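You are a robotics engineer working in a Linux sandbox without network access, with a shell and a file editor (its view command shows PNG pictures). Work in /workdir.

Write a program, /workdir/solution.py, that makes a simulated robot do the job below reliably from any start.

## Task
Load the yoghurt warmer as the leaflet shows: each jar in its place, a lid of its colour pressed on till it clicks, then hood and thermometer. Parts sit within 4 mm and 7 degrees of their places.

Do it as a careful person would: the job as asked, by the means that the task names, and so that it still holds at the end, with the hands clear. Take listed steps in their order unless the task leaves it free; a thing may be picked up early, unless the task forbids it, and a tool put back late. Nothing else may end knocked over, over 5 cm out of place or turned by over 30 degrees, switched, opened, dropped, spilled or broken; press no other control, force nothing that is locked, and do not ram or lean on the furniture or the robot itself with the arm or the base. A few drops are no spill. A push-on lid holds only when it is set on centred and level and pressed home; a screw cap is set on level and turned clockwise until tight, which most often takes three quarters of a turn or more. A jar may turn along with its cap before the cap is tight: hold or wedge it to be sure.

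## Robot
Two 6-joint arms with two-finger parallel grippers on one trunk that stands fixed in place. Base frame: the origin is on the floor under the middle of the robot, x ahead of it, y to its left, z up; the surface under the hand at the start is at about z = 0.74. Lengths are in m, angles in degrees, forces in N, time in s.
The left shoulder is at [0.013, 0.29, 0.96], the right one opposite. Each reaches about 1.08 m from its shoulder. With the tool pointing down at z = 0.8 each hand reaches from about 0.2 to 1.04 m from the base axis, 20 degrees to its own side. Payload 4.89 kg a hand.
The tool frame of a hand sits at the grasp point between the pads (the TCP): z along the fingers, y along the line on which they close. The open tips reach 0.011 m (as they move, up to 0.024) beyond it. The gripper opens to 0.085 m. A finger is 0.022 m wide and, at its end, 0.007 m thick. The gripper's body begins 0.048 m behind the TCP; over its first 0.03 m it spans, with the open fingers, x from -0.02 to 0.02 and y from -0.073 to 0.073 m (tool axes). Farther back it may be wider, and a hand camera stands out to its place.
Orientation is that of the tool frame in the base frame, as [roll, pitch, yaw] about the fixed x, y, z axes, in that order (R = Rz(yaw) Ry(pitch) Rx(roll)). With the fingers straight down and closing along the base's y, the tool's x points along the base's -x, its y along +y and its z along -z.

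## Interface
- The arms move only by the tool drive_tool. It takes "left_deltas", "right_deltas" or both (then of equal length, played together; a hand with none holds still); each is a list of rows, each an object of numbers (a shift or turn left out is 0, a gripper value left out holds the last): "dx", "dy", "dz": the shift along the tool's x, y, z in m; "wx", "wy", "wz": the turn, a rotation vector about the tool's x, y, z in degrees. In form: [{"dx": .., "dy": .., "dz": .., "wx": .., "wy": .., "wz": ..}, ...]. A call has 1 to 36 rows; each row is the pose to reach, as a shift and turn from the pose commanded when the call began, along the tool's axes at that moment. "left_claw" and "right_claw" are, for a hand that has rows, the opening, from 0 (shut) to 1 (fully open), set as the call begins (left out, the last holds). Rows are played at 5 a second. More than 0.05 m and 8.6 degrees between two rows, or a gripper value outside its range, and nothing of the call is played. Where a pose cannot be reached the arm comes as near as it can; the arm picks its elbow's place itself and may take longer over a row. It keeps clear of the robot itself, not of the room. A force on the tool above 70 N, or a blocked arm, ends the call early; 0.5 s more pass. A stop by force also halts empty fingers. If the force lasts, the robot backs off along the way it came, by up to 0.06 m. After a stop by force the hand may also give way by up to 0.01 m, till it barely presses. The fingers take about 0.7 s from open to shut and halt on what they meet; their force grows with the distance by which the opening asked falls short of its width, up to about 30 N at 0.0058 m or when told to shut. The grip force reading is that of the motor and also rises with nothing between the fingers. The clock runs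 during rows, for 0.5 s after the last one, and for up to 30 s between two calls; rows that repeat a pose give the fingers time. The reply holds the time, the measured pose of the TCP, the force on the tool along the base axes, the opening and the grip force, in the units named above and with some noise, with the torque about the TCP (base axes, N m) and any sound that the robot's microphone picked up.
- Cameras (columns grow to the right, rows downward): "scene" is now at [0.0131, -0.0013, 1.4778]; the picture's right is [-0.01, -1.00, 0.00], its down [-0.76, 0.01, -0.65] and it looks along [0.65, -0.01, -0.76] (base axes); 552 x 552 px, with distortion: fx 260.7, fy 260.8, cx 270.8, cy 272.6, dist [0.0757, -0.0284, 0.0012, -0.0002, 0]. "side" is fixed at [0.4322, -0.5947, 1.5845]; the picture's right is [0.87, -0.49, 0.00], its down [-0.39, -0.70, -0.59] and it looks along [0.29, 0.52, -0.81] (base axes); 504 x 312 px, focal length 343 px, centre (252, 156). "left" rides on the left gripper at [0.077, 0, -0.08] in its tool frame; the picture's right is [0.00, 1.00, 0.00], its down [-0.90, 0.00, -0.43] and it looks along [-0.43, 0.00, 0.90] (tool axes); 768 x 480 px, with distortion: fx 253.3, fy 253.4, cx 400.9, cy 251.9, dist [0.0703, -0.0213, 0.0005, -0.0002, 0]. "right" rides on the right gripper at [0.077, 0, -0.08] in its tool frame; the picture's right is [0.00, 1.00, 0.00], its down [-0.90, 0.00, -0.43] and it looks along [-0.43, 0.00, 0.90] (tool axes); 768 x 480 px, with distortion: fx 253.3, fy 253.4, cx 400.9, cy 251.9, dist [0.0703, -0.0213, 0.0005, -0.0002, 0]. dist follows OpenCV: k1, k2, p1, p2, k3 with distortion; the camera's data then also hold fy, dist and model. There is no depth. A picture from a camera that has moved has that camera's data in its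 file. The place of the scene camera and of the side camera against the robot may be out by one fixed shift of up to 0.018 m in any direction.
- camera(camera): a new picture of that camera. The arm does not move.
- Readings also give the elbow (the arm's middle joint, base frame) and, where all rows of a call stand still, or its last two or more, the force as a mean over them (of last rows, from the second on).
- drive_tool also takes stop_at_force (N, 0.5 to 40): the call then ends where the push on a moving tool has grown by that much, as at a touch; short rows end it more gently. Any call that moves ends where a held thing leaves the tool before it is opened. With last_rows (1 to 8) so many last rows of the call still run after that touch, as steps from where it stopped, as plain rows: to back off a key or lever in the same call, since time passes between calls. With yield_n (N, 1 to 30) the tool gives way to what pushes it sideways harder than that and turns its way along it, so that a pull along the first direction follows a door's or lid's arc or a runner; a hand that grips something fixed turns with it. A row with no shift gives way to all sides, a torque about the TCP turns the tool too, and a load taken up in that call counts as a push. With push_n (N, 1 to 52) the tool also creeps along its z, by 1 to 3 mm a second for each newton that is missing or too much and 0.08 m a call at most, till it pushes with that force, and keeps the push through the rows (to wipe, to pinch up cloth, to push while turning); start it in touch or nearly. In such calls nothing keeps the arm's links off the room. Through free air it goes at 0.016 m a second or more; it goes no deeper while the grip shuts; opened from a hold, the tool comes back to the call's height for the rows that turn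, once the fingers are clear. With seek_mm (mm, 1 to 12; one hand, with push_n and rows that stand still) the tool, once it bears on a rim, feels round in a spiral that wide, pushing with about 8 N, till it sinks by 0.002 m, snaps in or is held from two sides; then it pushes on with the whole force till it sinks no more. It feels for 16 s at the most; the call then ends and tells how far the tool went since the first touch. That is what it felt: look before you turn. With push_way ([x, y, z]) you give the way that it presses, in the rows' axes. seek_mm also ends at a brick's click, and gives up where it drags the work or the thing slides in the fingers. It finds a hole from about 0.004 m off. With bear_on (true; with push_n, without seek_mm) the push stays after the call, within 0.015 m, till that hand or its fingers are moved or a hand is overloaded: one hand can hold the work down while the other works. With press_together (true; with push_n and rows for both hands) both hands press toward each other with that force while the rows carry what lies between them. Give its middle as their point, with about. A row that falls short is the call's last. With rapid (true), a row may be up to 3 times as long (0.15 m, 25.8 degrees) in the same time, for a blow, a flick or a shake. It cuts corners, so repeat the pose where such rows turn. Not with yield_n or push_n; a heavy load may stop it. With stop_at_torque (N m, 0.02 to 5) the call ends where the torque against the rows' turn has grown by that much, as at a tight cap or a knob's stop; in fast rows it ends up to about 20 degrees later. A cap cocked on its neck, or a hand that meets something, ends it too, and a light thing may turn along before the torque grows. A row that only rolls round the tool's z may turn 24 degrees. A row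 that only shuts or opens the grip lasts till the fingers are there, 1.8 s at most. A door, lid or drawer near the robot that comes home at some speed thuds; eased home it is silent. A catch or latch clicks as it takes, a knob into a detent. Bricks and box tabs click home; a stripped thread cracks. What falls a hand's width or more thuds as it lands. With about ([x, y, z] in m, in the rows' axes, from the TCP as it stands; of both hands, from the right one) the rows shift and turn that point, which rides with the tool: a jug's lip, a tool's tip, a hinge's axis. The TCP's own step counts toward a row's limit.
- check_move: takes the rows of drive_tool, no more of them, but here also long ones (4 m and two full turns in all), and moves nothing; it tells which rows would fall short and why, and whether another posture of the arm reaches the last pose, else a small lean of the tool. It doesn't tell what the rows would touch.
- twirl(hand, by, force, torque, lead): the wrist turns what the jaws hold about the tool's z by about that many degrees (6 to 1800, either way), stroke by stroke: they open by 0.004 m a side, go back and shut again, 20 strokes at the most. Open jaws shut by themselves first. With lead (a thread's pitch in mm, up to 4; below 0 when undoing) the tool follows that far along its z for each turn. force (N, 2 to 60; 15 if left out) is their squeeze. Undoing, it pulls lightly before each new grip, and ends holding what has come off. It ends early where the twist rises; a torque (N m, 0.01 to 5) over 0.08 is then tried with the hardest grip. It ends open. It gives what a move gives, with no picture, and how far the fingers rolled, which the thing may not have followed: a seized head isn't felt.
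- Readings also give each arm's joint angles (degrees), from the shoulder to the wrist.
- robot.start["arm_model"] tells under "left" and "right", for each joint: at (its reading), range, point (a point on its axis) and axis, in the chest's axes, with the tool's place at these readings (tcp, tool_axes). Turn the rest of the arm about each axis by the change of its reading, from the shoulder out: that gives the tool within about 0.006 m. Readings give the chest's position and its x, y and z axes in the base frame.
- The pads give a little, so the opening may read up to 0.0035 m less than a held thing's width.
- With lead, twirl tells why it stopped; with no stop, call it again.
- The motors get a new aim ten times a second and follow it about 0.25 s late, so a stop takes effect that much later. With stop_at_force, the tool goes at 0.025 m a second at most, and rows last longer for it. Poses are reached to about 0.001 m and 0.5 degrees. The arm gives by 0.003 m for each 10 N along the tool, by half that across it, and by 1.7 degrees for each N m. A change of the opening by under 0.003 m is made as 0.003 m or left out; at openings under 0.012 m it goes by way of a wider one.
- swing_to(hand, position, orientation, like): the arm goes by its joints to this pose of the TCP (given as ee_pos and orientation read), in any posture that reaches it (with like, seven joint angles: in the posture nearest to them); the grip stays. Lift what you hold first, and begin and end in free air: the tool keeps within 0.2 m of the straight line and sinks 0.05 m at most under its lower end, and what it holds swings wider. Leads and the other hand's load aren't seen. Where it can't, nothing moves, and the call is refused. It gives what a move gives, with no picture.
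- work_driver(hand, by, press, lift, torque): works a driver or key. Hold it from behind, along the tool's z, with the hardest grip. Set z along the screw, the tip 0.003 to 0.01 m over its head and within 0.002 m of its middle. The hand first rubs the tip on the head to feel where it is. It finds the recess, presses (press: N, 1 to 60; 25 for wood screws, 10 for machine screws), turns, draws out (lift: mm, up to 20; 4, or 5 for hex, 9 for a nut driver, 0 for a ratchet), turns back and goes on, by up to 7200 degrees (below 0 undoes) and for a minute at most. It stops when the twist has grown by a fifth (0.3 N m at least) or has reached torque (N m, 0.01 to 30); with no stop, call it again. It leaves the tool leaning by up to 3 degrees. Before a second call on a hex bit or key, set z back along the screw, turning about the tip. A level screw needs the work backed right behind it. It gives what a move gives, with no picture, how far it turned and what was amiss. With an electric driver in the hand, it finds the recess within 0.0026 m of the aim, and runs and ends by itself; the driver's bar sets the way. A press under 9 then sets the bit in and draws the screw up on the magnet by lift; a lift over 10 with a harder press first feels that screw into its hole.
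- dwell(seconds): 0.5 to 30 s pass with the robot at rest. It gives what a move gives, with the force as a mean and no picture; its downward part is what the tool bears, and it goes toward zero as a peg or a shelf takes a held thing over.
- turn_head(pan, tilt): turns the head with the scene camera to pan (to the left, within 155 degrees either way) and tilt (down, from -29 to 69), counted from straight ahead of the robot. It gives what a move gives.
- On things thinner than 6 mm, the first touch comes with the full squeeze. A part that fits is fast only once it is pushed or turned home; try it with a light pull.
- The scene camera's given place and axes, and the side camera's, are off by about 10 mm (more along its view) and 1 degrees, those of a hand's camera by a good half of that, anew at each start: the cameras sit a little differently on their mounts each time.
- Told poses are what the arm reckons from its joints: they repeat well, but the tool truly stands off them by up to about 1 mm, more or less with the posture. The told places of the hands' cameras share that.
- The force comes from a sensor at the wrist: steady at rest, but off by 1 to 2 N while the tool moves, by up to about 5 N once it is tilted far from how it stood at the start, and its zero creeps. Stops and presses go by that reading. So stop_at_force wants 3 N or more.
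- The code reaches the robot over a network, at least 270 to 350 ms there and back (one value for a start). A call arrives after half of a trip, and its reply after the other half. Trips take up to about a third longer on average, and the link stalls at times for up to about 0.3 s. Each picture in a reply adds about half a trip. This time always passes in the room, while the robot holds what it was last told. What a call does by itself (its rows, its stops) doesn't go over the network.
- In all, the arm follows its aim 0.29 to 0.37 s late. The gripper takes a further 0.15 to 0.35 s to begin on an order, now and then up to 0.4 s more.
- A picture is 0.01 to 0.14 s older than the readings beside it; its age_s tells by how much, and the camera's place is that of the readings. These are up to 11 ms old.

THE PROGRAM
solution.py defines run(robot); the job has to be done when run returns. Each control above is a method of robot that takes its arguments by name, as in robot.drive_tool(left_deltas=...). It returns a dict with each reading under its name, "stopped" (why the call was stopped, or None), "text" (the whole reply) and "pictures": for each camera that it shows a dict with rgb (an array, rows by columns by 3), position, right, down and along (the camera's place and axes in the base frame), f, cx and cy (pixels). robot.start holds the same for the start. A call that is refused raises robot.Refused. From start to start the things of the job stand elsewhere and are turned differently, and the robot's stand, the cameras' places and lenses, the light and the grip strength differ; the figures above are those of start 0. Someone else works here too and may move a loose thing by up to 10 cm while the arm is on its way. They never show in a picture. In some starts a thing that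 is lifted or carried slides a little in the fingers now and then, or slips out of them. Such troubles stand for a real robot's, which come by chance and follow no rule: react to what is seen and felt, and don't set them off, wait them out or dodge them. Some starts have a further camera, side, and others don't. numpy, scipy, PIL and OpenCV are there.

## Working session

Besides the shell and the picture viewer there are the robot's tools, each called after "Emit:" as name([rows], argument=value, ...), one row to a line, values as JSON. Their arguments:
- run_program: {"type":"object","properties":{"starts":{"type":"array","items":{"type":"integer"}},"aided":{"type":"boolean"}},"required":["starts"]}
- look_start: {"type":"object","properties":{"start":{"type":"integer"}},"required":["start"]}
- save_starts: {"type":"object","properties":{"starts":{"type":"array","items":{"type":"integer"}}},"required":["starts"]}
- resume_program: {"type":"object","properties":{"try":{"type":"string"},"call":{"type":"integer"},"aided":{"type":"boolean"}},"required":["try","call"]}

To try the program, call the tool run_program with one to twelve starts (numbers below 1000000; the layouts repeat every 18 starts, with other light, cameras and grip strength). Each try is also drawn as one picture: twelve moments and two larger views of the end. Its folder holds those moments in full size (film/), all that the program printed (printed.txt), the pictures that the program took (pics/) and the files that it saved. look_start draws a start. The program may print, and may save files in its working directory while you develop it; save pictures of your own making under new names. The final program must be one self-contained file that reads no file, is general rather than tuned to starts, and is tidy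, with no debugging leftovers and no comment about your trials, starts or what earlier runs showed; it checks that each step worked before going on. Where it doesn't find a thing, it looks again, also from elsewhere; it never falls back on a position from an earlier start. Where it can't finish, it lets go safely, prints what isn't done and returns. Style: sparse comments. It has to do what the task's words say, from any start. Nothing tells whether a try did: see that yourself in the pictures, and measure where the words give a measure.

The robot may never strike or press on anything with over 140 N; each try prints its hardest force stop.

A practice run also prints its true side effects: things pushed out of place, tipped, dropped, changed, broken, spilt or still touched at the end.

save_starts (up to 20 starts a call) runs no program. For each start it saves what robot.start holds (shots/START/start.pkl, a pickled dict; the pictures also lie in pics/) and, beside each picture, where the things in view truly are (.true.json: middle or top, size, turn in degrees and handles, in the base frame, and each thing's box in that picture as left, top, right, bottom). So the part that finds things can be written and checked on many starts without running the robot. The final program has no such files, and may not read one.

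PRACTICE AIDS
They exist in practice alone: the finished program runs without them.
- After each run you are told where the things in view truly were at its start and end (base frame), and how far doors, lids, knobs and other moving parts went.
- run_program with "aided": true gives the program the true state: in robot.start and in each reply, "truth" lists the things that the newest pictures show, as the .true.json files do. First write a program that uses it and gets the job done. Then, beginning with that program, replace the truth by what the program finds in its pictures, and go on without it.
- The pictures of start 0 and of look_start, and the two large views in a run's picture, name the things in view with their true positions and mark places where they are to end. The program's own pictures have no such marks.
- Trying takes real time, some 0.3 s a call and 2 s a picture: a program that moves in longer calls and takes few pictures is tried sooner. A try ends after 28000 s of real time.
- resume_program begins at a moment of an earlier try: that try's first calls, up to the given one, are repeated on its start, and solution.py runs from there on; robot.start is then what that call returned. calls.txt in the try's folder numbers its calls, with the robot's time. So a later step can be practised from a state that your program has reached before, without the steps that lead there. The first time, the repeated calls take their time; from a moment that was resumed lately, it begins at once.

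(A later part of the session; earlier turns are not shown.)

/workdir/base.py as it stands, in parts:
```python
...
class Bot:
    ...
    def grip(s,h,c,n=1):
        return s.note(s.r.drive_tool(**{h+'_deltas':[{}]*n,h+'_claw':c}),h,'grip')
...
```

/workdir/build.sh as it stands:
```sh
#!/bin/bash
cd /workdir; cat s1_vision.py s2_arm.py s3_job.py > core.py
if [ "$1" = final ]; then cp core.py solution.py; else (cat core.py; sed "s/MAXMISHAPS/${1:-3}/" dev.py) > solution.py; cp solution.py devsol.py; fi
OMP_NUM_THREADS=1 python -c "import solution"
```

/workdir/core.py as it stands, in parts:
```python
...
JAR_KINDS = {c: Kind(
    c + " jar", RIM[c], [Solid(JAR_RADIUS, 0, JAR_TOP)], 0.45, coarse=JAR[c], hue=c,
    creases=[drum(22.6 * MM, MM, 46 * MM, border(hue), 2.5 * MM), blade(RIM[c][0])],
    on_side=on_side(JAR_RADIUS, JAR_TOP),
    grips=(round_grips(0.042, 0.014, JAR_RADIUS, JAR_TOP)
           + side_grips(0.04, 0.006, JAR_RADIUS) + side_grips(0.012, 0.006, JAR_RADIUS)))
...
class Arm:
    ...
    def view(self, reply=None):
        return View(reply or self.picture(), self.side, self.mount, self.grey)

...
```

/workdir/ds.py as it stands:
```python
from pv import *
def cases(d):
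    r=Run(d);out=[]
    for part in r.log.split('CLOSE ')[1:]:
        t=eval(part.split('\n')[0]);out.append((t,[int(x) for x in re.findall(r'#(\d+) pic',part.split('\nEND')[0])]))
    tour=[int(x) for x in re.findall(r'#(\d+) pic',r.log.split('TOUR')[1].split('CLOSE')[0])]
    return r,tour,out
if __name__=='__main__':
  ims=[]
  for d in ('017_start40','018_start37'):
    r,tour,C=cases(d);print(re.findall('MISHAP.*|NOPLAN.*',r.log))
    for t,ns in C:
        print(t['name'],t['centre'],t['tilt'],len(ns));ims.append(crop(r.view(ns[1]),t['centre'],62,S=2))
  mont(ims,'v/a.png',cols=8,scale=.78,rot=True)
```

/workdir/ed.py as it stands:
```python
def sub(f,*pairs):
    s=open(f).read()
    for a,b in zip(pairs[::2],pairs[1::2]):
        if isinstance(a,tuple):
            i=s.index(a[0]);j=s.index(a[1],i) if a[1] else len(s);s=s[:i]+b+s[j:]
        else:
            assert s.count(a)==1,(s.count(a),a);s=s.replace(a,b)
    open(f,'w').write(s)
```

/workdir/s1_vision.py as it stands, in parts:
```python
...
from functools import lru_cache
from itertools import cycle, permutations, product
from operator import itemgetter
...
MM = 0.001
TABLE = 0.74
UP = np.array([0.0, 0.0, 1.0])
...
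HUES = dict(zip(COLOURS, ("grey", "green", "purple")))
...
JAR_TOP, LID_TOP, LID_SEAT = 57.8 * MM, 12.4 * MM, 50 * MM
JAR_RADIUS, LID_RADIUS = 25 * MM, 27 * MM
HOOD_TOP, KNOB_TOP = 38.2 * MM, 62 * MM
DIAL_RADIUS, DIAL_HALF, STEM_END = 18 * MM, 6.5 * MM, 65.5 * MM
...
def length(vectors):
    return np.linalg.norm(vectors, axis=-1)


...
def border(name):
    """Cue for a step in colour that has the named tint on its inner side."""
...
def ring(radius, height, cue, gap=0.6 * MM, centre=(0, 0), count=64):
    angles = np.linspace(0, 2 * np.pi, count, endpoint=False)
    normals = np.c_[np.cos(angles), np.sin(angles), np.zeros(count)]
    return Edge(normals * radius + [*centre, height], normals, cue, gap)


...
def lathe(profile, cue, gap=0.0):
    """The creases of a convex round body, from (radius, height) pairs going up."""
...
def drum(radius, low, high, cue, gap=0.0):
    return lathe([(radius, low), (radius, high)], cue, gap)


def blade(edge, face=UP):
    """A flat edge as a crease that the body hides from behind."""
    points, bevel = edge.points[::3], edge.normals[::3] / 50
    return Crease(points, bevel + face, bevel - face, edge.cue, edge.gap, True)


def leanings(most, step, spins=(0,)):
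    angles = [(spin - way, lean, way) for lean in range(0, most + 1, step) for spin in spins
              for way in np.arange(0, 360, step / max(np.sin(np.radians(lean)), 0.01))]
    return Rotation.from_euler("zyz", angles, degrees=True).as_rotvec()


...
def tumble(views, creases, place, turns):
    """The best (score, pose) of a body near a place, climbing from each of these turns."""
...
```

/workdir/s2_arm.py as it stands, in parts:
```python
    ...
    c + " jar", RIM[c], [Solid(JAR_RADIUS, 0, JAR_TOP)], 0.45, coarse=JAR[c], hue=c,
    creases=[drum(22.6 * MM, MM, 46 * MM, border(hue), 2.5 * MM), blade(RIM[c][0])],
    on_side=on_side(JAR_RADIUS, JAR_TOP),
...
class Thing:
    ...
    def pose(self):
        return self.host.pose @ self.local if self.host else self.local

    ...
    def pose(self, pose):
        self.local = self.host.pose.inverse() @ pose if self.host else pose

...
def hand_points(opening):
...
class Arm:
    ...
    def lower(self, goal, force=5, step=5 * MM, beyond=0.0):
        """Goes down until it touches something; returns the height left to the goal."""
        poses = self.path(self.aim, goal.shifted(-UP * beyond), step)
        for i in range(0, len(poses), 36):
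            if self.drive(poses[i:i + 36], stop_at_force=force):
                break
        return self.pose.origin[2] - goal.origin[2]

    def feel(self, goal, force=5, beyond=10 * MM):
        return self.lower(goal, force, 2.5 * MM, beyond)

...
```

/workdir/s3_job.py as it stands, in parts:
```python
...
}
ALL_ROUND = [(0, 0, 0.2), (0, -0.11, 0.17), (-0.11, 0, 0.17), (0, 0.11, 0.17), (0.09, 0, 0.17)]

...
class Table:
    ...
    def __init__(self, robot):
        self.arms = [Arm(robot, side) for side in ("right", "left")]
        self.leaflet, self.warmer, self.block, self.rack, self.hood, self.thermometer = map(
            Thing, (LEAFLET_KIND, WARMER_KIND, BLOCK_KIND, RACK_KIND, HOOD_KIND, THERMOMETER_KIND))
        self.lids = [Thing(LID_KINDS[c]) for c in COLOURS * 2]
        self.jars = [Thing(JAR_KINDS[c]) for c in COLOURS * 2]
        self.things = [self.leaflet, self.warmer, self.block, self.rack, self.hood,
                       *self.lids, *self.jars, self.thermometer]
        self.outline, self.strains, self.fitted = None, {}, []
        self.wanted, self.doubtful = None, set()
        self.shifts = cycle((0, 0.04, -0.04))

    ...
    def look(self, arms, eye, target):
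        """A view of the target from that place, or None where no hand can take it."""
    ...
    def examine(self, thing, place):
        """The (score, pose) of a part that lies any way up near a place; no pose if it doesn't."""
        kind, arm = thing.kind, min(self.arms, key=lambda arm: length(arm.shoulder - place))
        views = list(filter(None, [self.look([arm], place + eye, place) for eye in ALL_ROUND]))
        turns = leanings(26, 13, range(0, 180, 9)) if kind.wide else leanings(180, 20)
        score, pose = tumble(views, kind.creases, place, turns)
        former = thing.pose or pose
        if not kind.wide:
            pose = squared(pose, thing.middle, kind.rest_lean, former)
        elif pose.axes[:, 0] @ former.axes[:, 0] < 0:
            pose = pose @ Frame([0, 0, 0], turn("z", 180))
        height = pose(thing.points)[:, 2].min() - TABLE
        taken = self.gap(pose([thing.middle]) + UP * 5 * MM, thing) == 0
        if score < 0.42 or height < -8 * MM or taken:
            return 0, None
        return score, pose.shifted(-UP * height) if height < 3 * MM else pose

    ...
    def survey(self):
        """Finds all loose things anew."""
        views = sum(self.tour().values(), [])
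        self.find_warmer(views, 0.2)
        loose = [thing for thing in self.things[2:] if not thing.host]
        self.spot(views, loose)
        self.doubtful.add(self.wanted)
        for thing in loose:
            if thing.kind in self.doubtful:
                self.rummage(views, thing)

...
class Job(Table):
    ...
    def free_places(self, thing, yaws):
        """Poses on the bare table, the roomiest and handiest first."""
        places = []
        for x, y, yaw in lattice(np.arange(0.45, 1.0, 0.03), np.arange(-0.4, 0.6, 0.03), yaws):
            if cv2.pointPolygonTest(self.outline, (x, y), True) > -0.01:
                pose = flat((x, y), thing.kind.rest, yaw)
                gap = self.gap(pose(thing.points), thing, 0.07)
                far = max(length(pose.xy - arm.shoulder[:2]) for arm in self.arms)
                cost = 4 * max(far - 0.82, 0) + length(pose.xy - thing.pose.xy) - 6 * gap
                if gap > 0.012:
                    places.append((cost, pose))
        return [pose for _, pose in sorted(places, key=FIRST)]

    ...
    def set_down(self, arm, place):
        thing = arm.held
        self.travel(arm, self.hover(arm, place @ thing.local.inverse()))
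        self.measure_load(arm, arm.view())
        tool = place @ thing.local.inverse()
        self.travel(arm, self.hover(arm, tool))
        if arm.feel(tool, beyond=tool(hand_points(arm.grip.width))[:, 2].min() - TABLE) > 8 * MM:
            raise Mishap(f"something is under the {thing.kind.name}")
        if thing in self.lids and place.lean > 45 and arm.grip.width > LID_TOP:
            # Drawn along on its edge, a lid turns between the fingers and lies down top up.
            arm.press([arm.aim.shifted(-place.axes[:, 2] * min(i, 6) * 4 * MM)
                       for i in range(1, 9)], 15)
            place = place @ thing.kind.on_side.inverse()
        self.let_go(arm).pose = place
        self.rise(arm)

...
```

```bash
cd /workdir; cat > t34.py <<'E'
from ds import *
from multiprocessing import Pool
N={'plain':'white','pandan':'green','taro':'purple'}
def data():
    for d in ('017_start40','029_start36','030_start37'):
        r,_,C=cases(d)
        for t,ns in C:
            if t['name'].endswith('jar'): yield t,[r.view(n) for n in ns]
D=list(data())
def variants(c):
    base=JAR_KINDS[c].creases;cue=border(HUES[c])
    L=lathe(np.array([(22.8,1.5),(22.8,43),(20,50.5)])*MM,cue,2.5*MM)
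    G=blade(ring(21.45*MM,JAR_TOP,glass_streak,2*MM,count=96))
    return [base,[L,base[1]],[L,G]]
def work(i):
    t,V=D[i];c=N[t['name'].split()[0]];p=np.array(t['centre']);out=[]
    for K in variants(c):
        s,P=tumble(V,K,p+[.008,-.006,.004],leanings(180,20))
        T=leanings(180,20);Z=Rotation.from_rotvec(T).as_matrix()[:,:,2]
        s2,P2=tumble(V,K,p,T[Z@P.axes[:,2]<-.8])
        out.append('%.2f/%.2f %4.1f %3d'%(s,s2,length(P(UP*.029)-p)*1e3,np.degrees(np.arccos(P.axes[2,2]))-t['tilt']))
    return '%-6s %3d n%d '%(c,t['tilt'],len(V))+' | '.join(out)
if __name__=='__main__':
    with Pool(2) as P: print('\n'.join(P.map(work,range(len(D)),1)))
E
time OMP_NUM_THREADS=1 python t34.py
```

```text
white   55 n5 0.69/0.60  0.6   0 | 0.76/0.61  0.5   0 | 0.76/0.61  0.5   0
white    0 n5 0.74/0.57  0.6   0 | 0.75/0.57  0.9   1 | 0.75/0.57  0.9   1
green    0 n3 0.86/0.58  0.8   1 | 0.86/0.58  0.7   1 | 0.86/0.58  0.7   1
purple  90 n5 0.52/0.49  1.5   0 | 0.59/0.48  0.6   0 | 0.59/0.48  0.8   0
green   90 n5 0.59/0.52  2.0   0 | 0.64/0.49  1.1   0 | 0.64/0.49  1.1   0
purple  45 n5 0.70/0.52  1.1   0 | 0.76/0.52  1.6   0 | 0.74/0.52  2.0   1
white   90 n5 0.59/0.55  1.1  -1 | 0.64/0.57  1.0  -1 | 0.64/0.57  1.0  -1
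white   90 n4 0.63/0.53  1.5   0 | 0.68/0.54  0.4   0 | 0.68/0.54  0.4   0
purple  90 n5 0.55/0.47  1.9   4 | 0.56/0.44  1.6   0 | 0.56/0.44  1.6   0
green   90 n5 0.55/0.53  0.6   7 | 0.60/0.52  1.5   0 | 0.60/0.52  1.5   0
purple  90 n5 0.54/0.48  2.4   1 | 0.59/0.45  1.9   0 | 0.60/0.45  0.9   0
green   90 n5 0.57/0.54  1.3   0 | 0.67/0.53  1.9   0 | 0.67/0.53  1.9   0
white   53 n5 0.67/0.59  1.3   0 | 0.76/0.61  1.3   0 | 0.76/0.61  1.3   0
white   90 n5 0.60/0.57  1.1   8 | 0.63/0.57  1.7   0 | 0.63/0.57  1.7   0
purple 130 n5 0.48/0.45  1.1   3 | 0.50/0.40  1.1   2 | 0.50/0.39  1.1   2
green   90 n5 0.57/0.52  2.4   0 | 0.63/0.49  1.8   0 | 0.63/0.49  1.8   0
real	2m20.599s
user	4m22.426s
sys	0m0.715s
```

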